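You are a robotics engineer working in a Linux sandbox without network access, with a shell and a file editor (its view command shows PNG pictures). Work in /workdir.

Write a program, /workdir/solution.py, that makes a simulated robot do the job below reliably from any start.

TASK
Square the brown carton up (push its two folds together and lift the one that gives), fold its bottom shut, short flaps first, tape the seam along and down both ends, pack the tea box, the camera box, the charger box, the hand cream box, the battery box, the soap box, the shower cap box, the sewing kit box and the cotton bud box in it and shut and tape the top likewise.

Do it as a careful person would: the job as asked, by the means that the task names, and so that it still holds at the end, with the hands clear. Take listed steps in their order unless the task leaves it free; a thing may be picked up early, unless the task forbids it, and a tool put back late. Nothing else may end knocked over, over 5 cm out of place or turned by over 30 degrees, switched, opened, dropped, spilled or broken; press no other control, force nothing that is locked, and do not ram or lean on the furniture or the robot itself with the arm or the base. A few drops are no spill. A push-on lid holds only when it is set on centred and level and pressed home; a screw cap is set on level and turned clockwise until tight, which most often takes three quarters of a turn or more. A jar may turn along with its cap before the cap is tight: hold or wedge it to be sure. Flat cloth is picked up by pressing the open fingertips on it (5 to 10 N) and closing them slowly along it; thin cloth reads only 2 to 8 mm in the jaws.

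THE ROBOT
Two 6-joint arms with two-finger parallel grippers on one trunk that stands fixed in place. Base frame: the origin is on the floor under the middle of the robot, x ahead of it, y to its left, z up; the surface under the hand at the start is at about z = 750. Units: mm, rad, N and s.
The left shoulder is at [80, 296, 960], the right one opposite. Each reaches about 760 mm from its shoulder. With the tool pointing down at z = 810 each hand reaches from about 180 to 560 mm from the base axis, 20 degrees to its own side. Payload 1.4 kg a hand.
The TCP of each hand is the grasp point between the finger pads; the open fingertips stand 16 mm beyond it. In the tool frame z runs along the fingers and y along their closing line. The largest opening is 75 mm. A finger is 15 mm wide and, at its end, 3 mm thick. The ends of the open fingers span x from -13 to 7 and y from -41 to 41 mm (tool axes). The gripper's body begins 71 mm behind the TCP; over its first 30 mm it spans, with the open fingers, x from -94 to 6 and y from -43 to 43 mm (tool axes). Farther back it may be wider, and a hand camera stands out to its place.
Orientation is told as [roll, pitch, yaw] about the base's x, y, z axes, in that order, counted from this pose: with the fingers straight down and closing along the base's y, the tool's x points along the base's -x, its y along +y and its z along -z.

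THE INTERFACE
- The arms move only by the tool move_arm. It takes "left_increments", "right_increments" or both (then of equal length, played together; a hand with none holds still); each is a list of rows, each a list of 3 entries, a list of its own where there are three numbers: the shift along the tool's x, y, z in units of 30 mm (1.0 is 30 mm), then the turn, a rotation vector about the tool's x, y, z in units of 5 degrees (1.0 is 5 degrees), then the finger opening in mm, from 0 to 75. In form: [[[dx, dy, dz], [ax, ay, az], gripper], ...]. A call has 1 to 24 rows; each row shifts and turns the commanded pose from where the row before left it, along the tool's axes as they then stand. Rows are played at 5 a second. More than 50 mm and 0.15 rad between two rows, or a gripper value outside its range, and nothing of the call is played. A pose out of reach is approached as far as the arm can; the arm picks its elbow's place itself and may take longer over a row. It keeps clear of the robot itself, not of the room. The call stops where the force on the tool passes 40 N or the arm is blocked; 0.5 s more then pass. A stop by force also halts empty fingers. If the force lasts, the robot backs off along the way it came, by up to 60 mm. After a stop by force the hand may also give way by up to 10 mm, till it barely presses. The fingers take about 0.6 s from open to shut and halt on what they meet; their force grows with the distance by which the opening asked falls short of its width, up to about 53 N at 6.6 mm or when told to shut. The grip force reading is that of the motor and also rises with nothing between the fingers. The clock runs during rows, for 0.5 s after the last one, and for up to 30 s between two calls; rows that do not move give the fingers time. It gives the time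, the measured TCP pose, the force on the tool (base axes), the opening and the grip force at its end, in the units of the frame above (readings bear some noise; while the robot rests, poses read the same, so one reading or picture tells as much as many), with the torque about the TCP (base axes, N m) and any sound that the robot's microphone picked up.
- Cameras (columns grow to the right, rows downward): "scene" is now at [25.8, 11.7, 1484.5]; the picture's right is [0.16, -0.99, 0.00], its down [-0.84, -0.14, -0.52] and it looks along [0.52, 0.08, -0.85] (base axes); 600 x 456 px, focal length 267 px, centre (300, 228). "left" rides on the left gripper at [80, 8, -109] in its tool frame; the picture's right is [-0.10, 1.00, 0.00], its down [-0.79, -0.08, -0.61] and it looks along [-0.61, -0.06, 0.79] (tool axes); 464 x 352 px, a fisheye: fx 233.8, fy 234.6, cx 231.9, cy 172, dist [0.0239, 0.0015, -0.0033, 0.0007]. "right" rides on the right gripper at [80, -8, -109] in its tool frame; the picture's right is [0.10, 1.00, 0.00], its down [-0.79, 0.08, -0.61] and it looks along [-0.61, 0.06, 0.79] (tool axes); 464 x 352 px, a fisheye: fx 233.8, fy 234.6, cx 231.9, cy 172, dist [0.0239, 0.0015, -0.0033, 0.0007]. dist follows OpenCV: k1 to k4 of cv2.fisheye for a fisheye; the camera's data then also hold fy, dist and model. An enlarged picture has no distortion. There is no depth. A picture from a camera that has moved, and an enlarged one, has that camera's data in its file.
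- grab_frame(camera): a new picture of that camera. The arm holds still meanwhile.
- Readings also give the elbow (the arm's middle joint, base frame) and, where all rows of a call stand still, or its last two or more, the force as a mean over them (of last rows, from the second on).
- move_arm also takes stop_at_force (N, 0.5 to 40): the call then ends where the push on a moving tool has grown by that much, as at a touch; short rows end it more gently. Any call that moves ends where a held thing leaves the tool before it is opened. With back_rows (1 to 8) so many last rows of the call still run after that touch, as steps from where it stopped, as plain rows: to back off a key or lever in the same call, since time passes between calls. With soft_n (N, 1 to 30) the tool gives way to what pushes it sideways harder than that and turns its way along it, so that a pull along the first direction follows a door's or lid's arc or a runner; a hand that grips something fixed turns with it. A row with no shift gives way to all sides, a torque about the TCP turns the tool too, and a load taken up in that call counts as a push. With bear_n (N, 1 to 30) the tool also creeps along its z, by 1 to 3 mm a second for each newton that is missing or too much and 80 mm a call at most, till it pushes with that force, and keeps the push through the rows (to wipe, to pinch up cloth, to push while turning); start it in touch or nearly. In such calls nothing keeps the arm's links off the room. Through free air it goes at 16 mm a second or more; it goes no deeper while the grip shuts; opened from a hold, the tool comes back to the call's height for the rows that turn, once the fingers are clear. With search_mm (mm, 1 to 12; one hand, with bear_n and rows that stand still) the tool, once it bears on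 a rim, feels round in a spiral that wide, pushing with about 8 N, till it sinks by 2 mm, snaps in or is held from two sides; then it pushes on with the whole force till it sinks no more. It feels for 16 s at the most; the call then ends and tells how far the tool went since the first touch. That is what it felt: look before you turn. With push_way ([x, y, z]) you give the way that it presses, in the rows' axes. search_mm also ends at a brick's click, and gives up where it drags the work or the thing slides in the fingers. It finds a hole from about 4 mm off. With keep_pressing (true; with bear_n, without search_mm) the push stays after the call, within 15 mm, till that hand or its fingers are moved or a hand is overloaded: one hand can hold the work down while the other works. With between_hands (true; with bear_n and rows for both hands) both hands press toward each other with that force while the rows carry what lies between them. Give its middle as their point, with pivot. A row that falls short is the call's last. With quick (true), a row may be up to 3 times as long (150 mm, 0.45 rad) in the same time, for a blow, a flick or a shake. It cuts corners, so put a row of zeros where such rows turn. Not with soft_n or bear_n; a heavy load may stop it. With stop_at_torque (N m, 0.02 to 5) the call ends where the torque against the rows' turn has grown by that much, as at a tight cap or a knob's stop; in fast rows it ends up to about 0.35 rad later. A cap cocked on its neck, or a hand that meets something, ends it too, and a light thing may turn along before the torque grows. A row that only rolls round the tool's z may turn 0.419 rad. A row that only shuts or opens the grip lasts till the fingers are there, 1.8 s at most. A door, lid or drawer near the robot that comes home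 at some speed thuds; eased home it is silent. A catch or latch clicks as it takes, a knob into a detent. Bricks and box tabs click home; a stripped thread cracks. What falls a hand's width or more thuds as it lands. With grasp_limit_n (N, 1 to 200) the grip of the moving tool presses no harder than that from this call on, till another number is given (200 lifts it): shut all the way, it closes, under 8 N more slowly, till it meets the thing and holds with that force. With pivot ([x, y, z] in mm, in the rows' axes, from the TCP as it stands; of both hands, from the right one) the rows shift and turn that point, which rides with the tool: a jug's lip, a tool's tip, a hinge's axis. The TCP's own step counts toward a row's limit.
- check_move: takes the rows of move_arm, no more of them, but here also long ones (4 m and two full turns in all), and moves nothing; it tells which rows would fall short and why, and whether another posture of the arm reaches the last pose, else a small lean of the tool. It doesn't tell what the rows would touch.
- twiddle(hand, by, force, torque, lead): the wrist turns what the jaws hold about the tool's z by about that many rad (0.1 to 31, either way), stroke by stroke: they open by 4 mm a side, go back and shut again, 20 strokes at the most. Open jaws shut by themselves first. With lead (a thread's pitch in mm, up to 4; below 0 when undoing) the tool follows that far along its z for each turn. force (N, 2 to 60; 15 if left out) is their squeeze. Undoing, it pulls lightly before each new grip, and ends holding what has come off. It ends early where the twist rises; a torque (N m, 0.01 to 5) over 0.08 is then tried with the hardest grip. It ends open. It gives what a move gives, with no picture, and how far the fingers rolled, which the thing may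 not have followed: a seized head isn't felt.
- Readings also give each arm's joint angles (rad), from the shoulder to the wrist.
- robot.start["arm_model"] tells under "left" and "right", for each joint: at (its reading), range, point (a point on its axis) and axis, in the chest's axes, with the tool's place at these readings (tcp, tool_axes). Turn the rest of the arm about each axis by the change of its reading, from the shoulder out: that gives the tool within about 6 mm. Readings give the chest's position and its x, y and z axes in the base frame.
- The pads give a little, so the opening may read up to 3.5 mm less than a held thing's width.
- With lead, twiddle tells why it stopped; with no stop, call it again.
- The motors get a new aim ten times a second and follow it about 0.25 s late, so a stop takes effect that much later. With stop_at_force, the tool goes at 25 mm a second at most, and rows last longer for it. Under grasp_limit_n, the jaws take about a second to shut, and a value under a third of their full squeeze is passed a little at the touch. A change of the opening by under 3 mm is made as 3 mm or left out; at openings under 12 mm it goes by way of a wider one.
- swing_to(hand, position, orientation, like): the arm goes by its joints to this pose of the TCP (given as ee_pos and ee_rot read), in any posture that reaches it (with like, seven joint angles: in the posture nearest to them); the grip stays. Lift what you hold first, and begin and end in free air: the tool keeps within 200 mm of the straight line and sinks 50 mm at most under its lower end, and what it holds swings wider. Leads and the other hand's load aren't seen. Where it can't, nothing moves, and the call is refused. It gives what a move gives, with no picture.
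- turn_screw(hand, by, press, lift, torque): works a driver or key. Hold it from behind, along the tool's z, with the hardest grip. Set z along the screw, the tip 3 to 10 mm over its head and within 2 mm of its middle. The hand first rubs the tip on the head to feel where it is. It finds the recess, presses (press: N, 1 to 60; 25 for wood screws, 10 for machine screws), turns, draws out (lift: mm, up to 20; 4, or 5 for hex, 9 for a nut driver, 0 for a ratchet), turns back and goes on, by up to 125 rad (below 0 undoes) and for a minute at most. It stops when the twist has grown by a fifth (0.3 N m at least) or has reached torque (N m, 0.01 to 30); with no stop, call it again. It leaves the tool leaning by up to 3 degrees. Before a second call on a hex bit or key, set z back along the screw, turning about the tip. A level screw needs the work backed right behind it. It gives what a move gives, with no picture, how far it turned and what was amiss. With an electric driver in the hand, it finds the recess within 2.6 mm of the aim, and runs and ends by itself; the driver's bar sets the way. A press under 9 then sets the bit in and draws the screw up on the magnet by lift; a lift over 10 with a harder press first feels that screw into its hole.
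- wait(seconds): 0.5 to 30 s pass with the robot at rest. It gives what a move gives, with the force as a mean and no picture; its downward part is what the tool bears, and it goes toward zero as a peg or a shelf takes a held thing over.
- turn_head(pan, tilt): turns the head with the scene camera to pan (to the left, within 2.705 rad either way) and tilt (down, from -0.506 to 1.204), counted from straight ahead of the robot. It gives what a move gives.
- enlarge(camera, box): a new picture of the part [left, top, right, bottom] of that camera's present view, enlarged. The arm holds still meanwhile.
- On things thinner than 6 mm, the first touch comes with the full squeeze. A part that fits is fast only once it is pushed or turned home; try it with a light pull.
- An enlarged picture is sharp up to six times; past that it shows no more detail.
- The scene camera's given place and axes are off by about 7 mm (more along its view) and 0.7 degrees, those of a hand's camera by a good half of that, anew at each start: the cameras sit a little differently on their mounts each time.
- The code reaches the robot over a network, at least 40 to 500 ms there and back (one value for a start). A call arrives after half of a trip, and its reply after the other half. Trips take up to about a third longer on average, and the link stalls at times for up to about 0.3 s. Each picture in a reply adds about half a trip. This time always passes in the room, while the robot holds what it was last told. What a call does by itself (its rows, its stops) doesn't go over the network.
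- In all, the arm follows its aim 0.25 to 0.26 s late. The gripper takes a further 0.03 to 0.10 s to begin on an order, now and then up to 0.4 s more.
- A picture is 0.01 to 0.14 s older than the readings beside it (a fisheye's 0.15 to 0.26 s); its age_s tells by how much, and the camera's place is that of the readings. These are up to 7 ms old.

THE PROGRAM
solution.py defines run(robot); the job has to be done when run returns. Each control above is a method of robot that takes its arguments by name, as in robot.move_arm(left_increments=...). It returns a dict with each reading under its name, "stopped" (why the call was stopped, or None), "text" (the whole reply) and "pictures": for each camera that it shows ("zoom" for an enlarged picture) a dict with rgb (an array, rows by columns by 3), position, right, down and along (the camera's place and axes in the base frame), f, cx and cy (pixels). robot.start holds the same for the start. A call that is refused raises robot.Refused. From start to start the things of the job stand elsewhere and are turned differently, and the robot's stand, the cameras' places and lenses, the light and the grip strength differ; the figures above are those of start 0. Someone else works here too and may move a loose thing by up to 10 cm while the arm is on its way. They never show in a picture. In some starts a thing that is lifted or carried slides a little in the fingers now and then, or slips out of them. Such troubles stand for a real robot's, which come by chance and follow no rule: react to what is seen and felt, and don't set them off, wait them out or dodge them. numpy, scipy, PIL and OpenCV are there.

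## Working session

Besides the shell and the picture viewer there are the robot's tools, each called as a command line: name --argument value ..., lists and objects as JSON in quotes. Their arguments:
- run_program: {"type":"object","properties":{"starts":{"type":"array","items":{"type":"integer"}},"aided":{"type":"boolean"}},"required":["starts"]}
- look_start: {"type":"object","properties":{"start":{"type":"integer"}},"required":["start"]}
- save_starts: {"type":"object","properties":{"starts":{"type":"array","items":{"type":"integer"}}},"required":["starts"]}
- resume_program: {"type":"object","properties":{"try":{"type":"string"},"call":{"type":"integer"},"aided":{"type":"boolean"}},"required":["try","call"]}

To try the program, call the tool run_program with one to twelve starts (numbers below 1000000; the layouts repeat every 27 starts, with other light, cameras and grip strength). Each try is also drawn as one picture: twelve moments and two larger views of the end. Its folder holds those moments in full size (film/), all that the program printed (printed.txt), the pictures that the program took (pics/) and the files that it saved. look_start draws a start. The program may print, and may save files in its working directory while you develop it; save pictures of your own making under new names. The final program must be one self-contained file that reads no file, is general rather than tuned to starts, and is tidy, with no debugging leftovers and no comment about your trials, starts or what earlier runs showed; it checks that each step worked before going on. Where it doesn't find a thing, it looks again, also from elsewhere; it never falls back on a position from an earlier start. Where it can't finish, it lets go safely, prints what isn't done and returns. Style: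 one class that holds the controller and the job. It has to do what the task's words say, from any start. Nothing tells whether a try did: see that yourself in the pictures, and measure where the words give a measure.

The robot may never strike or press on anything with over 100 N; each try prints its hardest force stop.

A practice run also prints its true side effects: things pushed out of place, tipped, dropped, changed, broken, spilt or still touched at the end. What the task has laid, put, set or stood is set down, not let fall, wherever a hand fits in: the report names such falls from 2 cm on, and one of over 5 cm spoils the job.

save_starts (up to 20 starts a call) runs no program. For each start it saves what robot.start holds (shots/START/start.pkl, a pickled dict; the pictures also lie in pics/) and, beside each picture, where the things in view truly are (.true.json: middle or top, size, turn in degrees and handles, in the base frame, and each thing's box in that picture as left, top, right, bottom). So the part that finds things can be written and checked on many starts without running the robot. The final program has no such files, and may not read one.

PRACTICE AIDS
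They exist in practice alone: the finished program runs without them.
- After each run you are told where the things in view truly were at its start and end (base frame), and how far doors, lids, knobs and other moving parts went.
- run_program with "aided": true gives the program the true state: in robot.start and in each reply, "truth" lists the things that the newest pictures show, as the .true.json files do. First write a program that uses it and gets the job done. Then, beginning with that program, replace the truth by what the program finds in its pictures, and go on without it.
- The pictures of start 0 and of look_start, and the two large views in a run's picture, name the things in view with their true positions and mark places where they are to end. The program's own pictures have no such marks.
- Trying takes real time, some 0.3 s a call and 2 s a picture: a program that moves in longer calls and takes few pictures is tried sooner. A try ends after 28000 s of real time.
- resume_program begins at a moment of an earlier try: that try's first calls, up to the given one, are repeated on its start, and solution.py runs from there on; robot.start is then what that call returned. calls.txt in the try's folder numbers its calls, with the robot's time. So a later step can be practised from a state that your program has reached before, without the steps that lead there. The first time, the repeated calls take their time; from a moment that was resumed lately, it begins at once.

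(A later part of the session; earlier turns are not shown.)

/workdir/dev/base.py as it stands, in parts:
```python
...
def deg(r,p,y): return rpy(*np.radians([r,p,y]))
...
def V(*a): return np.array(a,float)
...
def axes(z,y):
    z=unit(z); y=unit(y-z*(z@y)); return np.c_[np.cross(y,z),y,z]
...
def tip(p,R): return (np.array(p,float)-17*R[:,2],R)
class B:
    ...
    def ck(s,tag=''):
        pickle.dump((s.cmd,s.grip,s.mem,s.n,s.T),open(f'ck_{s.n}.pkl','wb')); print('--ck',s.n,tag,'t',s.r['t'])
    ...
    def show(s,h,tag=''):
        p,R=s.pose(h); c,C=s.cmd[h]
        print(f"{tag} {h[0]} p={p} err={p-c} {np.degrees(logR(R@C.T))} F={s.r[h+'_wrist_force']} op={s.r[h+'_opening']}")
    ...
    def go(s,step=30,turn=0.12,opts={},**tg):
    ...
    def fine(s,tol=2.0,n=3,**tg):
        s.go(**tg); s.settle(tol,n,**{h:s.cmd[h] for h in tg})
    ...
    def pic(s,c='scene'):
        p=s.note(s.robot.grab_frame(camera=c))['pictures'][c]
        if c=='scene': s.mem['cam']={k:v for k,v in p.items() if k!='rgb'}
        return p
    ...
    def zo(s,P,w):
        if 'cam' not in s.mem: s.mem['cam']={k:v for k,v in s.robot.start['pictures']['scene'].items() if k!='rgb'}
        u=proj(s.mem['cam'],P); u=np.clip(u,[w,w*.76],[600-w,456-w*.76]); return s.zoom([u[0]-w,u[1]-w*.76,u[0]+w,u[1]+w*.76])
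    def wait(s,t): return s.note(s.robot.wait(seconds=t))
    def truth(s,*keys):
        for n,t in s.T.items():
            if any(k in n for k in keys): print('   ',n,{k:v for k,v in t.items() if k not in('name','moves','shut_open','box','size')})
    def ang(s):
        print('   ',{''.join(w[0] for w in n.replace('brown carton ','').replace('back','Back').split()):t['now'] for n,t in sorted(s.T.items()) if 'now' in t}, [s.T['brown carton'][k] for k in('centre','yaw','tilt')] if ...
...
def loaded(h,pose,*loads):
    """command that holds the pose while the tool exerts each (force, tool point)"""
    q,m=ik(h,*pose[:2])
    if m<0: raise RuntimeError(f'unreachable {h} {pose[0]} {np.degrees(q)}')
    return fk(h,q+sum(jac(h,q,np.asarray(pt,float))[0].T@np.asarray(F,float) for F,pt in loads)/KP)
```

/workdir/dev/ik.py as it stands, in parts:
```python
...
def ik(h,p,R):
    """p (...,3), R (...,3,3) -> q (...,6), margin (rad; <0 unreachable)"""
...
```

```bash
cd /workdir; cat dev/base.py; cat dev/gun.py; cat dev/mk.sh; cat solution.py
```

```text
import numpy as np, pickle, json, time, os, glob
from scipy.spatial.transform import Rotation as Rot
from ik import ik, L1, L2, A2, LO, HI
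from vis import proj, ray, hit
np.set_printoptions(precision=1,suppress=True,linewidth=170)
R0=np.diag([-1.,1,-1])
def rpy(r,p,y): return Rot.from_euler('xyz',[r,p,y]).as_matrix()@R0
def deg(r,p,y): return rpy(*np.radians([r,p,y]))
def torpy(R): return Rot.from_matrix(R@R0).as_euler('xyz',suppress_warnings=True) if 0 else Rot.from_matrix(R@R0).as_euler('xyz')
def rv(v): return Rot.from_rotvec(v).as_matrix()
def logR(R): return Rot.from_matrix(R).as_rotvec()
def V(*a): return np.array(a,float)
def unit(v): return np.asarray(v,float)/np.linalg.norm(v)
def axes(z,y):
    z=unit(z); y=unit(y-z*(z@y)); return np.c_[np.cross(y,z),y,z]
Z=V(0,0,1)
def fk(h,q):
    sg=1 if h=='left' else -1
    az=-sg*q[0]; e=q[2]-A2; phi=q[1]+q[2]+q[3]-np.pi/2
    r=20+L1*np.sin(q[1])+L2*np.sin(q[1]+e)+74*np.cos(phi); z=L1*np.cos(q[1])+L2*np.cos(q[1]+e)-74*np.sin(phi)
    R=Rot.from_euler('ZYZX',[az,phi,0,0][:3]).as_matrix() if 0 else rv(V(0,0,az))@rv(V(0,phi,0))@rv(V(0,0,sg*(q[4]-np.pi/2)))@np.array([[0,0,1.],[0,1,0],[-1,0,0]])@rv(V(0,0,-sg*q[5]))
    return V(60.2+r*np.cos(az),300*sg+r*np.sin(az),960.1+z)+166.3*R[:,2]+44*R[:,0],R
def tip(p,R): return (np.array(p,float)-17*R[:,2],R)
class B:
    def __init__(s,robot,resume=None):
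        s.robot=robot; s.r=robot.start; s.cmd={}; s.grip={}; s.T={}; s.n=0; s.mem={}
        s.note(s.r); s.n=0
        for h in ('left','right'):
            s.cmd[h]=s.pose(h); s.grip[h]=min(75,s.r[h+'_opening'])
        if resume:
            s.cmd,s.grip,s.mem,s.n,s.T=pickle.load(open(glob.glob(f'/workdir/runs/{resume[0]:03d}_*/ck_{resume[1]}.pkl')[0],'rb'))
    def ck(s,tag=''):
        pickle.dump((s.cmd,s.grip,s.mem,s.n,s.T),open(f'ck_{s.n}.pkl','wb')); print('--ck',s.n,tag,'t',s.r['t'])
    def note(s,r):
        s.n+=1
        if 'left_ee_pos' in r: s.r=r
        for t in r.get('truth') or []: s.T[t['name']]=t
        return r
    def pose(s,h): return np.array(s.r[h+'_ee_pos']),rpy(*s.r[h+'_ee_rot'])
    def q(s,h): return np.array(s.r[h+'_joint angles'])[[0,1,3,4,5,6]]
    def show(s,h,tag=''):
        p,R=s.pose(h); c,C=s.cmd[h]
        print(f"{tag} {h[0]} p={p} err={p-c} {np.degrees(logR(R@C.T))} F={s.r[h+'_wrist_force']} op={s.r[h+'_opening']}")
    def rows(s,h,seq):
        p0,Q0=s.cmd[h]; out=[]
        for p,R,g in seq:
            out.append([list(map(float,Q0.T@(p-p0)/30)),list(map(float,logR(Q0.T@R)/np.radians(5))),float(g)]); p0,Q0=p,R
        return out
    def play(s,seqs,opts={}):
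        n=max(map(len,seqs.values()))
        seqs={h:v+[v[-1]]*(n-len(v)) for h,v in seqs.items()}
        for h,v in seqs.items():
            q,m=ik(h,np.array([w[0] for w in v]),np.array([w[1] for w in v]))
            if m.min()<0: k=m.argmin(); raise RuntimeError(f'unreachable {h} row {k}/{n} {v[k][0]} q={np.degrees(q[k])} m={m[k]:.2f}')
        rows={h:s.rows(h,v) for h,v in seqs.items()}
        for i in range(0,n,24):
            r=s.note(s.robot.move_arm(**{h+'_increments':rows[h][i:i+24] for h in seqs},**opts))
            if r['stopped']: break
        for h,v in seqs.items():
            s.cmd[h]=v[-1][:2]; s.grip[h]=v[-1][2]
            if r['stopped']: print('STOP',r['stopped']); s.cmd[h]=s.pose(h)
        return r
    def fill(s,h,v):
        v=v if isinstance(v,list) else [v]
        p,R=s.cmd[h]; g=s.grip[h]; W=[(p,R,g)]
        for w in v:
            w=tuple(w)+(None,)*(3-len(w))
            p=p if w[0] is None else np.array(w[0],float); R=R if w[1] is None else w[1]; g=g if w[2] is None else w[2]
            W.append((p,R,g))
        return W
    def go(s,step=30,turn=0.12,opts={},**tg):
        W={h:s.fill(h,v) for h,v in tg.items()}
        seqs={h:[] for h in W}
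        for i in range(1,max(map(len,W.values()))):
            seg={h:(w[min(i-1,len(w)-1)],w[min(i,len(w)-1)]) for h,w in W.items()}
            n=max(max(1,int(np.ceil(np.linalg.norm(b[0]-a[0])/step-1e-6)),int(np.ceil(np.linalg.norm(logR(a[1].T@b[1]))/turn)),3 if abs(a[2]-b[2])>1 else 1) for a,b in seg.values())
            for h,(a,b) in seg.items():
                w=logR(a[1].T@b[1]); seqs[h]+=[(a[0]+(b[0]-a[0])*k/n,a[1]@rv(w*k/n),b[2]) for k in range(1,n+1)]
        return s.play(seqs,opts)
    def joint(s,step=40,turn=0.13,**tg):
        seqs={}
        for h,v in tg.items():
            W=s.fill(h,v); seqs[h]=[]
            for a,b in zip(W,W[1:]):
                qa,qb=ik(h,*a[:2])[0],ik(h,*b[:2])[0]
                if ik(h,*b[:2])[1]<0: raise RuntimeError(f'unreachable {h} {b[0]} {np.degrees(qb)}')
                P=[fk(h,qa+(qb-qa)*k/20) for k in range(21)]
                n=max(1,int(np.ceil(20*max(max(np.linalg.norm(u[0]-w[0])/step,np.linalg.norm(logR(u[1].T@w[1]))/turn) for u,w in zip(P,P[1:])))))
                seqs[h]+=[fk(h,qa+(qb-qa)*k/n)+(b[2],) for k in range(1,n+1)]
        return s.play(seqs)
    def settle(s,tol=2.0,n=3,**want):
        for _ in range(n):
            new={}
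            for h,(p,R) in want.items():
                q,Q=s.pose(h); e=p-q; w=logR(R@Q.T)
                if np.linalg.norm(e)>tol or np.linalg.norm(w)>0.02: new[h]=(s.cmd[h][0]+0.8*e,rv(0.8*w)@s.cmd[h][1])
            if not new: break
            s.go(**new)
    def fine(s,tol=2.0,n=3,**tg):
        s.go(**tg); s.settle(tol,n,**{h:s.cmd[h] for h in tg})
    def by(s,h,d): return (s.cmd[h][0]+np.asarray(d,float),)
    def pic(s,c='scene'):
        p=s.note(s.robot.grab_frame(camera=c))['pictures'][c]
        if c=='scene': s.mem['cam']={k:v for k,v in p.items() if k!='rgb'}
        return p
    def zoom(s,box,c='scene'): return s.note(s.robot.enlarge(camera=c,box=[int(b) for b in box]))['pictures']['zoom']
    def zo(s,P,w):
        if 'cam' not in s.mem: s.mem['cam']={k:v for k,v in s.robot.start['pictures']['scene'].items() if k!='rgb'}
        u=proj(s.mem['cam'],P); u=np.clip(u,[w,w*.76],[600-w,456-w*.76]); return s.zoom([u[0]-w,u[1]-w*.76,u[0]+w,u[1]+w*.76])
    def wait(s,t): return s.note(s.robot.wait(seconds=t))
    def truth(s,*keys):
        for n,t in s.T.items():
            if any(k in n for k in keys): print('   ',n,{k:v for k,v in t.items() if k not in('name','moves','shut_open','box','size')})
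    def ang(s):
        print('   ',{''.join(w[0] for w in n.replace('brown carton ','').replace('back','Back').split()):t['now'] for n,t in sorted(s.T.items()) if 'now' in t}, [s.T['brown carton'][k] for k in('centre','yaw','tilt')] if 'brown carton' in s.T else None); s.T={k:v for k,v in s.T.items() if 'carton' not in k}
def lookpose(h,cam,target,up=Z):
    """tool pose that puts the hand camera at cam, looking at target (camera upside down as usual)"""
    sg=1 if h=='left' else -1
    al=unit(V(-.61,-.06*sg,.79)); rt=V(-.1*sg,1,0); rt=unit(rt-al*(al@rt)); Ct=np.c_[rt,np.cross(al,rt),al]
    d=unit(np.asarray(target,float)-cam); r=unit(np.cross(up,d)); R=np.c_[r,np.cross(d,r),d]@Ct.T
    return np.asarray(cam,float)-R@V(80,8*sg,-109),R
KP=V(80,80,80,10,10,10)*1000
def jac(h,q,pt):
    """d(world point fixed in the tool)/dq, and d(rotation)/dq"""
    p,R=fk(h,q); J=np.zeros((3,6)); W=np.zeros((3,6))
    for i in range(6):
        d=np.zeros(6); d[i]=1e-4; p1,R1=fk(h,q+d); J[:,i]=(p1+R1@pt-p-R@pt)/1e-4; W[:,i]=logR(R1@R.T)/1e-4
    return J,W
def loaded(h,pose,*loads):
    """command that holds the pose while the tool exerts each (force, tool point)"""
    q,m=ik(h,*pose[:2])
    if m<0: raise RuntimeError(f'unreachable {h} {pose[0]} {np.degrees(q)}')
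    return fk(h,q+sum(jac(h,q,np.asarray(pt,float))[0].T@np.asarray(F,float) for F,pt in loads)/KP)
TG=axes(V(0,0,-1),V(0,-1,0))
ROLLER=V(208,-33,0)
def gpose(roller,trav,lean):
    trav=np.radians(trav)
    d=V(np.cos(trav),np.sin(trav),0); l=np.radians(lean)
    a=-V(0,0,1)*np.cos(l)-d*np.sin(l); b=-d*np.cos(l)+V(0,0,1)*np.sin(l)
    G=np.c_[a,b,np.cross(a,b)]
    return roller-G@ROLLER,G@TG
GW=(V(0,0,5.0),V(75,-15,0))
def gcmd(roller,trav,lean,F=(0,0,0)): return loaded('right',gpose(np.asarray(roller,float),trav,lean),GW,(F,TG.T@ROLLER))
def groller(s): p,R=s.pose('right'); return p+R@TG.T@ROLLER
#!/bin/sh
# loader for development runs: the program is the given files, run in order
cat > /workdir/solution.py <<EOT
import sys, traceback
sys.path.insert(0, '/workdir/dev')
_log = open('log.txt', 'w', buffering=1)
_G = {'__name__': 'exp'}
for _f in "$*".split():
    _src = open('/workdir/' + _f).read()
    open('src_' + _f.split('/')[-1], 'w').write(_src)
    exec(compile(_src, _f, 'exec'), _G)
def run(robot):
    out = sys.stdout
    sys.stdout = _log
    try:
        _G['run'](robot)
    except Exception:
        traceback.print_exc(file=_log); print(traceback.format_exc()[-600:], file=out)
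    sys.stdout = out
EOT
import sys, traceback
sys.path.insert(0, '/workdir/dev')
_log = open('log.txt', 'w', buffering=1)
_G = {'__name__': 'exp'}
for _f in "dev/base.py dev/gun.py dev/e1.py".split():
    _src = open('/workdir/' + _f).read()
    open('src_' + _f.split('/')[-1], 'w').write(_src)
    exec(compile(_src, _f, 'exec'), _G)
def run(robot):
    out = sys.stdout
    sys.stdout = _log
    try:
        _G['run'](robot)
    except Exception:
        traceback.print_exc(file=_log); print(traceback.format_exc()[-600:], file=out)
    sys.stdout = out
```

```bash
cd /workdir; cat dev/ik.py dev/vis.py; cat mont.py; ls shots/1 shots/1/pics; cat shots/1/pics/000_scene.true.json | head -c 7000; ls runs
```

```text
import numpy as np
LO=np.array([-2.58,-1.536,0.035,-1.536,0.035,-2.059]); HI=np.array([3.02,2.059,3.054,1.536,3.107,2.059])
L1,L2,A2=264.0,np.hypot(245,60),np.arctan2(60,245)
def ik(h,p,R):
    """p (...,3), R (...,3,3) -> q (...,6), margin (rad; <0 unreachable)"""
    sg=1 if h=='left' else -1
    p=np.asarray(p,float); x,z=R[...,0],R[...,2]
    W=p-166.3*z-44*x-np.array([60.2,300.*sg,960.1])
    az=np.arctan2(W[...,1],W[...,0]); c,s=np.cos(az),np.sin(az)
    def loc(v): return v[...,0]*c+v[...,1]*s,-v[...,0]*s+v[...,1]*c,v[...,2]
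    zr,zt,zz=loc(z); xr,xt,xz=loc(x)
    psi=np.arcsin(np.clip(zt,-1,1)); phi=np.arctan2(-zz,zr)
    dn=-(xr*np.sin(phi)+xz*np.cos(phi))
    lf=-(xr*np.cos(phi)-xz*np.sin(phi))*np.sin(psi)+xt*np.cos(psi)
    roll=np.arctan2(lf,dn)
    r=np.hypot(W[...,0],W[...,1])-20-74*np.cos(phi); hz=W[...,2]+74*np.sin(phi)
    d=np.hypot(r,hz); ce=(d*d-L1*L1-L2*L2)/(2*L1*L2)
    e=np.arccos(np.clip(ce,-1,1))
    q2=np.arctan2(r,hz)-np.arctan2(L2*np.sin(e),L1+L2*np.cos(e))
    qe=e+A2; qw=phi-q2-qe+np.pi/2
    qw=(qw+np.pi)%(2*np.pi)-np.pi
    q=np.stack([-sg*az,q2,qe,qw,np.pi/2+sg*psi,-sg*roll],-1)
    m=np.minimum((q-LO).min(-1),(HI-q).min(-1))
    return q,np.minimum(m,(L1+L2-d)/100)
if __name__=='__main__':
    from kin import *
    A=arms(); rng=np.random.default_rng(0); np.set_printoptions(precision=3,suppress=True)
    for h in A:
        for i in range(3):
            q=np.array([0,.5,1.5,0.5,1.57,0])+rng.uniform(-1,1,6)*.8
            p,R=A[h].fk(q); print(h,q,ik(h,p,R))
import numpy as np, json, cv2
from PIL import Image
def load(path):
    c=json.load(open(path[:-4]+'.json'))
    c={k:(np.array(v) if isinstance(v,list) else v) for k,v in c.items()}
    c['rgb']=np.array(Image.open(path).convert('RGB')); return c
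def proj(c,P):
    d=np.asarray(P,float)-c['position']; x,y,z=d@c['right'],d@c['down'],d@c['along']
    if 'dist' in c and c.get('model')=='fisheye':
        r=np.hypot(x,y)+1e-9; t=np.arctan2(r,z); k=c['dist']; td=t*(1+k[0]*t**2+k[1]*t**4+k[2]*t**6+k[3]*t**8)
        return np.stack([c['cx']+c['f']*td*x/r,c['cy']+c['fy']*td*y/r],-1)
    return np.stack([c['cx']+c['f']*x/z,c['cy']+c['f']*y/z],-1)
def ray(c,uv):
    uv=np.asarray(uv,float); x=(uv[...,0]-c['cx'])/c['f']; y=(uv[...,1]-c['cy'])/c.get('fy',c['f']); z=np.ones_like(x)
    if c.get('model')=='fisheye':
        td=np.hypot(x,y)+1e-9; t=td.copy(); k=c['dist']
        for _ in range(8): t=td/(1+k[0]*t**2+k[1]*t**4+k[2]*t**6+k[3]*t**8)
        x,y,z=x/td*np.sin(t),y/td*np.sin(t),np.cos(t)
    d=x[...,None]*c['right']+y[...,None]*c['down']+z[...,None]*c['along']
    return d/np.linalg.norm(d,axis=-1,keepdims=True)
def hit(c,uv,z):
    d=ray(c,uv); return c['position']+d*((z-c['position'][2])/d[...,2])[...,None]
def rect(c,o,a,b,ra,rb,s=3,grid=20):
    A=np.arange(ra[0],ra[1],1/s); B=np.arange(rb[1],rb[0],-1/s)
    P=np.asarray(o)+A[None,:,None]*np.asarray(a)+B[:,None,None]*np.asarray(b)
    uv=(proj(c,P)-.5).astype(np.float32)
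    im=cv2.remap(c['rgb'],uv[...,0],uv[...,1],cv2.INTER_CUBIC)
    if grid:
        ov=im.copy()
        for g in range(int(np.ceil(ra[0]/grid))*grid,int(ra[1]),grid):
            x=int((g-ra[0])*s); cv2.line(ov,(x,0),(x,im.shape[0]),(0,255,0),1); cv2.putText(im,str(g),(x+2,12),0,.35,(255,255,255)); cv2.putText(ov,str(g),(x+2,12),0,.35,(255,255,255))
        for g in range(int(np.ceil(rb[0]/grid))*grid,int(rb[1]),grid):
            y=int((rb[1]-g)*s); cv2.line(ov,(0,y),(im.shape[1],y),(0,255,0),1); cv2.putText(im,str(g),(2,y-2),0,.35,(255,255,255)); cv2.putText(ov,str(g),(2,y-2),0,.35,(255,255,255))
        im=cv2.addWeighted(im,.75,ov,.25,0)
    return im
def save(im,p): Image.fromarray(im).save(p)
import sys
from PIL import Image, ImageDraw
def mont(files, out, cols=2, scale=1.0, label=True):
    ims=[Image.open(f).convert('RGB') for f in files]
    ims=[i.resize((int(i.width*scale),int(i.height*scale)),Image.LANCZOS) if scale!=1 else i for i in ims]
    w=max(i.width for i in ims);h=max(i.height for i in ims)
    rows=(len(ims)+cols-1)//cols
    M=Image.new('RGB',(w*cols,h*rows))
    for k,i in enumerate(ims):
        M.paste(i,((k%cols)*w,(k//cols)*h))
        if label: ImageDraw.Draw(M).text(((k%cols)*w+3,(k//cols)*h+3),files[k].split('/')[-1][:-4],fill=(255,255,0))
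    M.save(out)
if __name__=='__main__':
    mont(sys.argv[4:],sys.argv[1],int(sys.argv[2]),float(sys.argv[3]))
shots/1:
pics
start.pkl

shots/1/pics:
000_left.json
000_left.png
000_left.true.json
000_right.json
000_right.png
000_right.true.json
000_scene.json
000_scene.png
000_scene.true.json
{"time_s": 0.0, "things": [{"name": "brown carton", "centre": [470.0, -60.0, 752.0], "size": [240.0, 101.0, 4.0], "yaw": -90.0, "tilt": 0, "foot_top_z": [750.0, 753.0]}, {"name": "tea box", "centre": [409.0, 318.0, 773.0], "size": [66.0, 46.0, 62.0], "yaw": -147.0, "tilt": 90, "foot_top_z": [750.0, 796.0], "box": [161, 218, 198, 255]}, {"name": "brown carton inside", "top": [425.0, -60.0, 838.0], "size": [228.0, 158.0], "yaw": -90.0}, {"name": "camera box", "centre": [517.0, 304.0, 772.0], "size": [66.0, 50.0, 45.0], "yaw": 94.0, "tilt": 0, "foot_top_z": [750.0, 795.0], "box": [179, 190, 207, 215]}, {"name": "charger box", "centre": [616.0, 211.0, 767.0], "size": [64.0, 48.0, 34.0], "yaw": -134.0, "tilt": 0, "foot_top_z": [750.0, 784.0], "box": [223, 164, 246, 191]}, {"name": "hand cream box", "centre": [540.0, 130.0, 768.0], "size": [68.0, 36.0, 36.0], "yaw": -87.0, "tilt": 0, "foot_top_z": [750.0, 786.0], "box": [243, 190, 269, 208]}, {"name": "battery box", "centre": [711.0, -104.0, 764.0], "size": [60.0, 45.0, 28.0], "yaw": -3.0, "tilt": 0, "foot_top_z": [750.0, 778.0], "box": [329, 147, 345, 168]}, {"name": "soap box", "centre": [449.0, 214.0, 762.0], "size": [62.0, 44.0, 24.0], "yaw": 11.0, "tilt": 0, "foot_top_z": [750.0, 774.0], "box": [214, 214, 232, 239]}, {"name": "shower cap box", "centre": [713.0, 95.0, 762.0], "size": [56.0, 42.0, 24.0], "yaw": -14.0, "tilt": 0, "foot_top_z": [750.0, 774.0], "box": [264, 145, 283, 166]}, {"name": "sewing kit box", "centre": [340.0, 221.0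, 760.0], "size": [60.0, 40.0, 20.0], "yaw": 140.0, "tilt": 0, "foot_top_z": [750.0, 770.0], "box": [198, 250, 228, 278]}, {"name": "cotton bud box", "centre": [660.0, -239.0, 761.0], "size": [68.0, 40.0, 22.0], "yaw": 65.0, "tilt": 0, "foot_top_z": [750.0, 772.0], "box": [368, 161, 395, 182]}, {"name": "blue tape gun", "centre": [488.0, -461.0, 779.0], "size": [307.0, 125.0, 58.0], "yaw": 2.0, "tilt": 0, "foot_top_z": [750.0, 808.0], "handles": [[395.0, -482.0, 779.0]], "box": [441, 168, 503, 273]}, {"name": "brown carton back bottom flap", "centre": [376.0, -230.0, 762.0], "handles": [[341.0, -269.0, 762.0]], "moves": "turns", "axis": [0.0, -1.0, 0.0], "pivot": [419.0, -230.0, 762.0], "now": 0.0, "shut_open": [90.0, 0.0], "box": [343, 240, 438, 273]}, {"name": "brown carton left bottom flap", "centre": [380.0, -25.0, 759.0], "handles": [[345.0, -52.0, 760.0]], "moves": "turns", "axis": [0.0, -1.0, 0.03], "pivot": [423.0, -25.0, 759.0], "now": 0.0, "shut_open": [90.0, 0.0], "box": [277, 237, 342, 269]}, {"name": "brown carton left wall", "centre": [470.0, -25.0, 759.0], "moves": "turns", "axis": [-1.0, 0.0, 0.0], "pivot": [470.0, -110.0, 760.0], "now": 2.0, "shut_open": [90.0, 0.0], "box": [278, 208, 342, 239]}, {"name": "brown carton front bottom flap", "centre": [376.0, -60.0, 752.0], "handles": [[341.0, -21.0, 752.0]], "moves": "turns", "axis": [0.0, 1.0, 0.0], "pivot": [419.0, -60.0, 752.0], "now": 0.0, "shut_open": [90.0, 0.0], "box": [277, 241, 369, 273]}]}002_start1
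003_start0
005_start1
006_start1
007_start1
008_start1
009_start1
010_start1
011_start1
012_start1
013_start1
014_start1
015_start1
016_start1
```

View /workdir/start0/pics/000_scene.png

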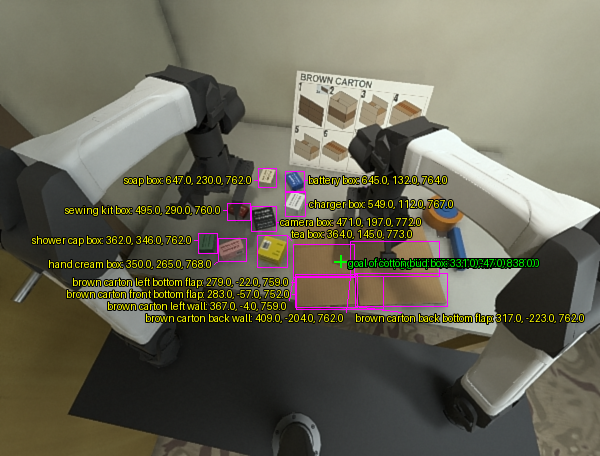

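```bash
cd /workdir; ls -t tmp | head -50; ls pics | head -30; for r in runs/*; do echo $r $(ls $r/pics 2>/dev/null | grep -c png) $(tail -1 $r/calls.txt | cut -c1-60); done
```

```text
a.png
b.png
t.py
runs/002_start1 3
runs/003_start0 12 11 4.2 s enlarge
runs/005_start1 9 18 17.3 s grab_frame
runs/006_start1 17 22 20.5 s enlarge
runs/007_start1 11 27 23.2 s enlarge
runs/008_start1 5 7 7.7 s enlarge
runs/009_start1 13 21 21.9 s grab_frame
runs/010_start1 9 40 88.5 s grab_frame
runs/011_start1 5 28 34.5 s grab_frame
runs/012_start1 3 4 9.5 s move_arm
runs/013_start1 13 33 46.8 s enlarge
runs/014_start1 9 34 49.0 s enlarge
runs/015_start1 6 42 55.1 s enlarge
runs/016_start1 7 57 86.0 s enlargetail: cannot open 'runs/002_start1/calls.txt' for reading: No such file or directory
```

```bash
cd /workdir; ls runs/003_start0/pics/*.png runs/005_start1/pics/*.png runs/006_start1/pics/*.png runs/007_start1/pics/*.png runs/008_start1/pics/*.png | xargs -n1 basename | tr '\n' ' '; python3 mont.py tmp/a.png 4 0.6 runs/007_start1/pics/*.png; python3 mont.py tmp/b.png 4 0.6 runs/003_start0/pics/*.png
```

```text
000_left.png 000_right.png 000_scene.png 003_scene.png 004_zoom.png 005_zoom.png 006_zoom.png 007_zoom.png 008_zoom.png 009_zoom.png 010_zoom.png 011_zoom.png 000_left.png 000_right.png 000_scene.png 010_right.png 012_right.png 013_zoom.png 016_right.png 018_right.png 020_right.png 000_left.png 000_right.png 000_scene.png 002_zoom.png 004_right.png 007_right.png 009_right.png 012_right.png 014_right.png 017_right.png 018_scene.png 019_zoom.png 020_zoom.png 022_right.png 023_scene.png 024_zoom.png 025_zoom.png 018_right.png 019_scene.png 021_scene.png 022_zoom.png 023_zoom.png 025_scene.png 026_zoom.png 027_zoom.png 029_scene.png 030_zoom.png 031_zoom.png 000_left.png 000_right.png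 000_scene.png 005_zoom.png 008_zoom.png 
```

View /workdir/tmp/a.png

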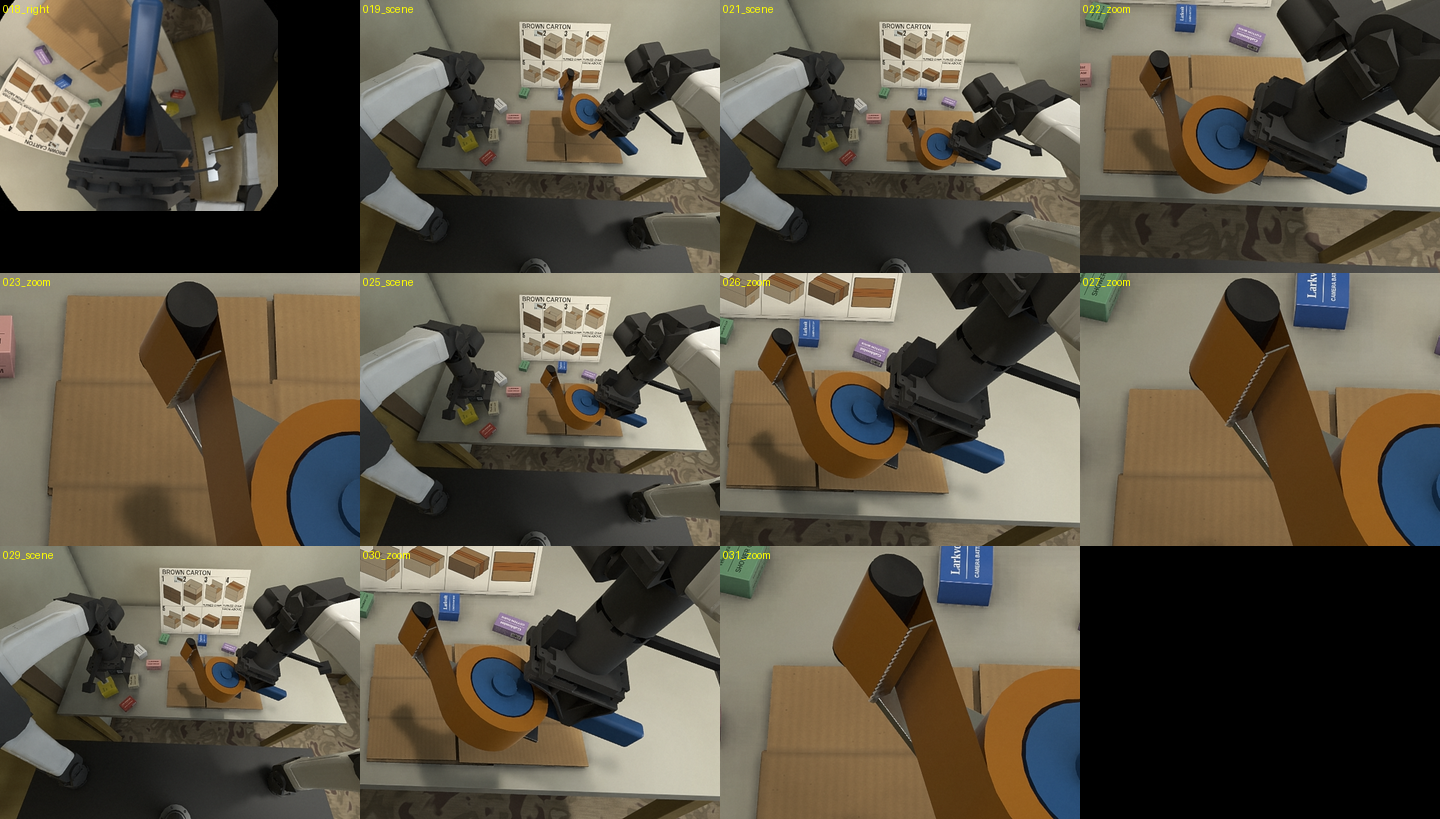

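View /workdir/tmp/b.png

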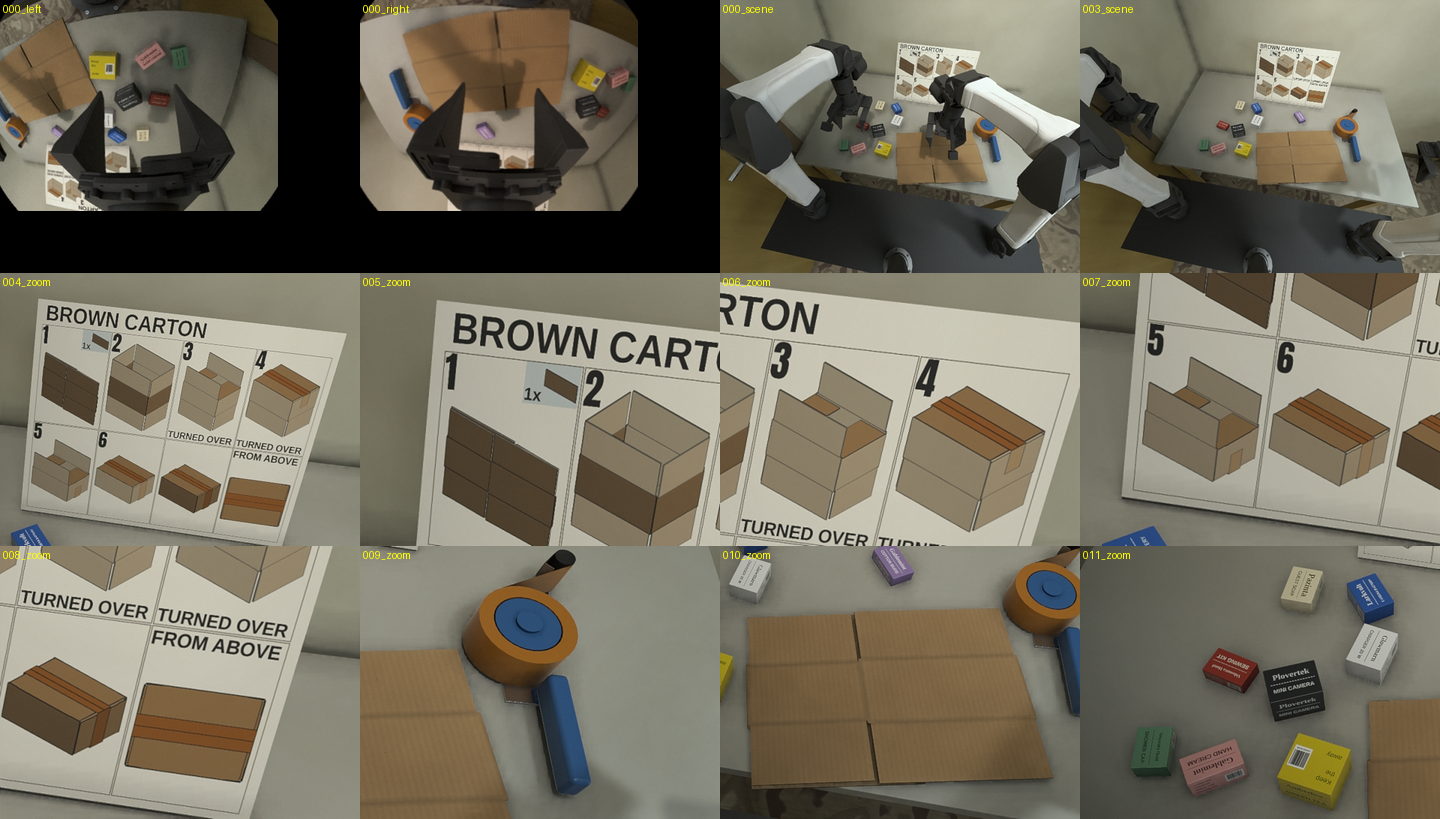

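```bash
cd /workdir; cat runs/009_start1/src_e*.py; cat runs/009_start1/log.txt | cut -c1-200; cat runs/013_start1/src_e1.py
```

```text
def run(robot):
    s=B(robot)
    RL=deg(-35,0,0); RR=deg(10,0,0)
    s.go(left=tip((440,75,850),RL)+(0,),right=tip((435,-365,850),RR)+(0,))
    s.fine(left=tip((440,72,770),RL),right=tip((435,-365,770),RR))
    s.show('left');s.show('right')
    s.go(step=5,left=(s.cmd['left'][0]+V(0,0,-24),),right=(s.cmd['right'][0]+V(0,0,-24),))
    s.show('left');s.show('right');s.pic('left');s.pic('right')
    s.go(step=5,left=(s.cmd['left'][0]+V(0,-16,0),),right=(s.cmd['right'][0]+V(0,28,0),))
    s.show('left');s.show('right');s.pic('left');s.pic('right');s.ang()
    for a in (10,20,40,60,90):
        t=np.radians(a)
        s.go(step=8,right=tip((435,-180-158*np.cos(t),752+158*np.sin(t)),deg(10+a*.4,0,0)))
        s.show('left');s.show('right');s.pic();s.ang()
    s.go(step=8,right=tip((435,-290,900),deg(40,0,0)))
    s.pic();s.ang()
 t=4.5 left p=[441.1  82.9 784. ] rpy=[-34.78  -0.23  -0.11] err=[4.46 2.31 3.97] [ 0.44 -1.05 -0.16] F=[-0.2, -0.3, 1.0] Tq=[0.08, -0.03, -0.03] op=0.0 gf=40.0 stop=None
 t=4.5 right p=[ 435.3 -368.6  787.4] rpy=[10.03 -0.29  0.  ] err=[ 2.62 -2.13  5.5 ] [-0.32 -0.75  0.18] F=[-0.3, 0.2, 1.8] Tq=[-0.07, 0.0, 0.02] op=0.0 gf=40.3 stop=None
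 t=6.1 left p=[440.5  83.  761.8] rpy=[-34.78   0.    -0.11] err=[3.86 2.41 5.77] [ 0.44 -0.83 -0.16] F=[-0.9, 1.3, 2.0] Tq=[0.06, 0.0, -0.02] op=0.0 gf=40.9 stop=None
 t=6.1 right p=[ 436.1 -369.   765.5] rpy=[10.03 -0.29 -0.11] err=[ 3.42 -2.53  7.6 ] [-0.32 -0.75  0.07] F=[0.5, -1.1, 4.2] Tq=[0.04, 0.06, -0.01] op=0.0 gf=40.3 stop=None
 t=8.1 left p=[438.7  73.2 761.7] rpy=[-34.89   0.69   0.4 ] err=[2.06 8.61 5.67] [ 0.33 -0.14  0.35] F=[-6.9, 4.3, 4.2] Tq=[0.01, -0.07, -0.09] op=0.0 gf=40.1 stop=None
 t=8.1 right p=[ 436.4 -365.   765.2] rpy=[ 6.02 -0.29 -0.63] err=[  3.72 -26.53   7.3 ] [-4.33 -0.72 -0.44] F=[3.7, -7.0, 5.6] Tq=[-0.02, -0.08, 0.01] op=0.0 gf=40.0 stop=None
    {'back bottom flap': 0.0, 'left bottom flap': 0.0, 'left wall': 2.0, 'front bottom flap': 0.0, 'back wall': 178.0, 'right wall': 2.0, 'right bottom flap': -0.0} {'centre': [470.0, -60.0, 752.0], '
 t=10.1 left p=[438.7  73.3 761.8] rpy=[-34.89   0.69   0.29] err=[2.06 8.71 5.77] [ 0.33 -0.14  0.24] F=[-4.6, 4.5, 3.7] Tq=[0.01, -0.07, -0.07] op=0.0 gf=40.3 stop=None
 t=10.1 right p=[ 431.3 -350.5  785.8] rpy=[10.89  0.92  0.29] err=[ -3.7  -10.79 -10.13] [-3.12  0.91  0.31] F=[0.7, -2.3, -2.9] Tq=[-0.12, -0.01, -0.02] op=0.0 gf=40.2 stop=None
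    {'right wall': 2.0, 'left wall': 2.0, 'right bottom flap': -0.0, 'left bottom flap': 0.0, 'back wall': 178.0} {'centre': [469.0, -57.0, 757.0], 'yaw': -91.0, 'tilt': 3}
 t=11.5 left p=[438.7  73.3 761.8] rpy=[-34.89   0.69   0.29] err=[2.06 8.71 5.77] [ 0.33 -0.14  0.24] F=[-3.5, 4.9, 4.8] Tq=[-0.02, -0.07, -0.03] op=0.0 gf=41.3 stop=None
 t=11.5 right p=[ 432.2 -348.7  811.5] rpy=[14.38  0.57  0.4 ] err=[ -2.8  -14.98 -10.71] [-3.62  0.56  0.42] F=[-3.4, -1.8, -1.9] Tq=[-0.17, -0.05, -0.03] op=0.0 gf=40.0 stop=None
    {'right wall': 2.0, 'left wall': 2.0, 'right bottom flap': -0.0, 'left bottom flap': 0.0, 'back wall': 178.0} {'centre': [469.0, -57.0, 765.0], 'yaw': -91.0, 'tilt': 6}
 t=13.6 left p=[438.7  73.3 761.8] rpy=[-34.89   0.69   0.4 ] err=[2.06 8.71 5.77] [ 0.33 -0.14  0.35] F=[-4.2, 4.6, 3.7] Tq=[-0.05, -0.05, -0.07] op=0.0 gf=40.1 stop=None
 t=13.6 right p=[ 434.8 -340.1  855. ] rpy=[18.16  0.    0.4 ] err=[ -0.2  -31.61 -13.84] [-7.84 -0.03  0.4 ] F=[-0.3, -5.8, -0.3] Tq=[-0.19, 0.02, -0.01] op=0.0 gf=39.8 stop=None
    {'right wall': 2.0, 'left wall': 2.0, 'left bottom flap': 0.0, 'right bottom flap': -0.0, 'back wall': 178.0} {'centre': [470.0, -54.0, 777.0], 'yaw': -90.0, 'tilt': 12}
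 t=15.7 left p=[438.7  73.5 761.8] rpy=[-34.89   0.69   0.4 ] err=[2.06 8.91 5.77] [ 0.33 -0.14  0.35] F=[-3.7, 4.3, 4.8] Tq=[-0.03, -0.07, -0.02] op=0.0 gf=39.5 stop=None
 t=15.7 right p=[ 440.1 -329.1  887.8] rpy=[21.08 -2.41  0.4 ] err=[  5.1  -60.59 -15.13] [-12.9   -2.44   0.13] F=[-1.4, -12.5, 0.5] Tq=[-0.28, -0.02, 0.08] op=0.0 gf=40.4 stop=None
    {'left wall': 2.0, 'right wall': 2.0, 'left bottom flap': 0.0, 'right bottom flap': -0.0, 'back wall': 178.0} {'centre': [471.0, -51.0, 787.0], 'yaw': -90.0, 'tilt': 17}
 t=18.4 left p=[438.8  74.6 761.6] rpy=[-34.61   1.09   0.92] err=[ 2.16 10.01  5.57] [0.61 0.27 0.86] F=[-3.7, 4.4, 4.2] Tq=[-0.03, 0.02, -0.02] op=0.0 gf=40.2 stop=None
 t=18.4 right p=[ 435.7 -202.3  919.2] rpy=[44.18 -0.23  0.11] err=[  0.7  -10.07  -2.61] [-1.82 -0.23  0.11] F=[0.9, -2.5, 0.5] Tq=[-0.09, 0.0, 0.04] op=0.0 gf=39.8 stop=None
    {'right wall': 80.3, 'right bottom flap': -0.0, 'left wall': 80.3, 'left bottom flap': 0.0, 'back wall': 99.7} {'centre': [470.0, -56.0, 763.0], 'yaw': -91.0, 'tilt': 5}
    {'left wall': 44.7, 'left bottom flap': 0.0, 'right wall': 44.7, 'right bottom flap': -0.0, 'back wall': 135.3} {'centre': [471.0, -56.0, 763.0], 'yaw': -90.0, 'tilt': 5}
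from vis import proj
from ik import ik
TG=axes(V(0,0,-1),V(0,-1,0))
ROLLER=V(208,-33,0)
def gpose(roller,trav,lean):
    trav=np.radians(trav)
    d=V(np.cos(trav),np.sin(trav),0); l=np.radians(lean)
    a=-V(0,0,1)*np.cos(l)-d*np.sin(l); b=-d*np.cos(l)+V(0,0,1)*np.sin(l)
    G=np.c_[a,b,np.cross(a,b)]
    return roller-G@ROLLER,G@TG
def run(robot):
    s=B(robot)
    c=s.r['pictures']['scene']
    def zo(P,w):
        u=proj(c,P); s.zoom([u[0]-w,u[1]-w*.76,u[0]+w,u[1]+w*.76])
    RL=deg(-20,0,0)
    s.go(right=(V(420,-481,850),deg(0,0,0),60),left=tip((470,30,850),RL)+(0,))
    s.go(right=(V(420,-481,772),deg(0,0,0),60),left=tip((470,30,740),RL),step=12)
    s.go(right=(None,None,0))
    s.go(right=[(V(420,-481,820),),(V(420,-545,820),deg(0,0,48)),(V(420,-545,780),),(None,None,60),(V(420,-545,880),)],step=15)
    s.pic(); g=s.T['blue tape gun']; print(g)
    y=np.radians(g['yaw']); h=np.array(g['handles'][0])+27*V(np.cos(y),np.sin(y),0); R=deg(0,0,g['yaw']-180)
    s.go(right=(V(420,-545,880),deg(0,0,-40)),turn=.14); s.fine(right=(h+V(0,0,60),R))
    s.go(right=(s.cmd['right'][0]+V(0,0,-64),),step=10); s.show('right'); s.pic('right')
    s.go(right=(None,None,0)); s.show('right'); s.pic('right'); s.truth('gun')
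    s.go(right=(s.cmd['right'][0]+V(0,0,200),),step=15)
    s.go(right=[(V(450,-450,1050),deg(-45,0,-100)),gpose(V(540,-310,850),90,20)],step=20); s.show('right'); s.pic(); s.truth('gun')
    def at(y,z,lean=20): return gpose(V(540,y,z),90,lean)
    s.fine(right=at(-310,800)); s.show('right'); zo([540,-300,780],70); s.truth('gun')
    off=s.cmd['right'][0]-at(-310,800)[0]; dR=s.cmd['right'][1]@at(-310,800)[1].T
    def A(*a): p,Q=at(*a); return (p+off,dR@Q)
    s.go(right=A(-310,750),step=8); s.show('right'); zo([540,-300,780],70)
    for y in (-270,-230,-180):
        s.go(right=A(y,750),step=8); s.show('right'); zo([540,y-30,780],70); s.truth('gun')
    s.go(right=A(-180,830),step=8); s.show('right'); zo([540,-220,780],70)
```

```bash
cd /workdir; cat > tmp/t.py <<'E'
import sys; sys.path.insert(0,'dev')
from base import *
def stroke(c,trav,top,TG,l0=15,l1=50):
    d=V(np.cos(trav),np.sin(trav),0); P=[];R=[]
    for s,z,l in [(-134,-50,l0),(-134,12,l0),(-60,12,25),(0,12,30),(60,12,35),(134,12,l1),(134,-50,l1),(134,-50,25)]:
        l=np.radians(l); a=-Z*np.cos(l)-d*np.sin(l); b=-d*np.cos(l)+Z*np.sin(l); G=np.c_[a,b,np.cross(a,b)]
        P.append(V(c[0],c[1],top+z)+d*s-G@V(208,-33,0)); R.append(G@TG)
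    q,m=ik('right',np.array(P),np.array(R)); return m.min(),q
for name,sg in (('normal',1),('reverse',-1)):
  for tau in (-30,0,20,35,45,55):
    t=np.radians(tau); TG=axes(V(np.sin(t),0,-np.cos(t)),V(0,sg,0))
    out=[]
    for trav in range(0,360,15):
        best=(-9,)
        for x in range(330,540,50):
            for y in range(-250,60,50):
                m=min(stroke((x,y),np.radians(trav),top,TG)[0] for top in (943,862))
                best=max(best,(m,x,y))
        if best[0]>0: out.append(f'{trav}:{best[0]:.2f}@{best[1]},{best[2]}')
    print(name,tau,' '.join(out))
E
python3 tmp/t.py
```

```text
normal -30 
normal 0 
normal 20 
normal 35 
normal 45 
normal 55 
reverse -30 
reverse 0 45:0.01@380,-250 60:0.20@430,-250 75:0.36@480,-250 90:0.61@530,-250 105:0.63@530,-100 120:0.64@480,0 135:0.63@530,50 150:0.42@530,50 165:0.25@480,50 180:0.09@430,50
reverse 20 90:0.37@480,-250 105:0.60@530,-250 120:0.69@530,-200 135:0.72@480,-100 150:0.65@430,0 165:0.68@330,50 180:0.31@330,50 195:0.03@330,0
reverse 35 105:0.36@480,-250 120:0.46@480,-200 135:0.49@430,-150 150:0.50@380,-50 165:0.48@330,-50 180:0.20@330,-50
reverse 45 120:0.25@430,-250 135:0.21@430,-150 150:0.26@380,-150 165:0.23@330,-50
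reverse 55 
```

```bash
cd /workdir
cat > dev/e1.py <<'E'
def frame(s):
    t=s.T['brown carton']; y=np.radians(t['yaw']); u=V(np.cos(y),np.sin(y),0); v=np.cross(Z,u)
    O=V(*t['centre'][:2],750)
    return O,u,v,lambda a,b,c: O+a*u+b*v+c*Z
def run(robot):
    s=B(robot)
    O,u,v,P=frame(s)
    g=s.T['blue tape gun']; y=np.radians(g['yaw']); h=np.array(g['handles'][0])+27*V(np.cos(y),np.sin(y),0)
    RL=axes(u*np.sin(.4)-Z*np.cos(.4),-u)
    s.go(right=(h+V(0,0,70),deg(0,0,g['yaw']),60),left=tip(P(-132,0,80),RL)+(0,))
    s.go(right=(h+V(0,0,-7),),step=12)
    s.go(right=(None,None,0))
    s.go(right=[(h+V(0,0,45),),(V(400,-610,825),deg(0,0,38)),(V(400,-610,780),),(None,None,60),(V(400,-610,880),)],step=20)
    s.pic(); s.truth('gun')
    def RR(e): e=np.radians(e); return axes(-u*np.cos(e)-Z*np.sin(e),-u)
    def rp(th,e,out=0):
        t=np.radians(th); R=RR(e)
        c=P(120+(170+out)*np.cos(t),0,6+(170+out)*np.sin(t))
        return c-8*R[:,2],R
    def rc(th,e,F,out=0): return loaded('right',rp(th,e,out),(F,V(0,0,8)))
    a=rp(0,50,14)
    s.go(right=(a[0]+V(0,0,60),a[1],26))
    s.fine(right=(a[0]+V(0,0,25),a[1]),left=tip(P(-128,0,15),RL))
    s.go(step=8,right=loaded('right',(a[0]+V(0,0,8),a[1]),(-4*Z,V(0,0,8))),left=loaded('left',tip(P(-126,0,0),RL),(-12*Z,V(0,0,17))))
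    s.show('left');s.show('right'); s.ck()
    LS=lambda f: loaded('left',tip(P(-124,0,0),RL),(-12*Z+f*u,V(0,0,17)))
    s.go(step=8,right=rc(2,50,-20*u-2*Z),left=LS(12))
    s.show('left');s.show('right'); s.pic('right'); s.zo(P(80,0,50),110); s.ang()
    for th,F in ((5,20),(12,15),(25,10),(45,8),(72,8)):
        t=np.radians(th)
        s.go(step=10,right=rc(th,50,-F*(u*np.cos(t)+Z*np.sin(t))),left=LS(.6*F*np.cos(t)))
        s.show('left');s.show('right'); s.zo(P(80,0,50),110); s.ang()
    s.go(left=tip(P(-230,0,150),RL)); s.ck()
    for th in (90,105,120,135):
        s.go(step=10,right=rc(th,50+(th-72)*.2,-8*Z-u)); s.show('right'); s.zo(P(0,0,90),110); s.ang()
    for th in (120,105,90):
        s.go(step=10,right=rc(th,50+(th-72)*.2,-4*Z))
    s.show('right'); s.zo(P(0,0,90),110); s.ang()
    s.go(step=10,right=(s.cmd['right'][0]+V(0,-60,70),)); s.zo(P(0,0,90),110); s.ang()
    s.wait(5); s.pic(); s.ang(); s.ck()
E
dev/mk.sh dev/base.py dev/gun.py dev/e1.py
```

```text
(no output)
```

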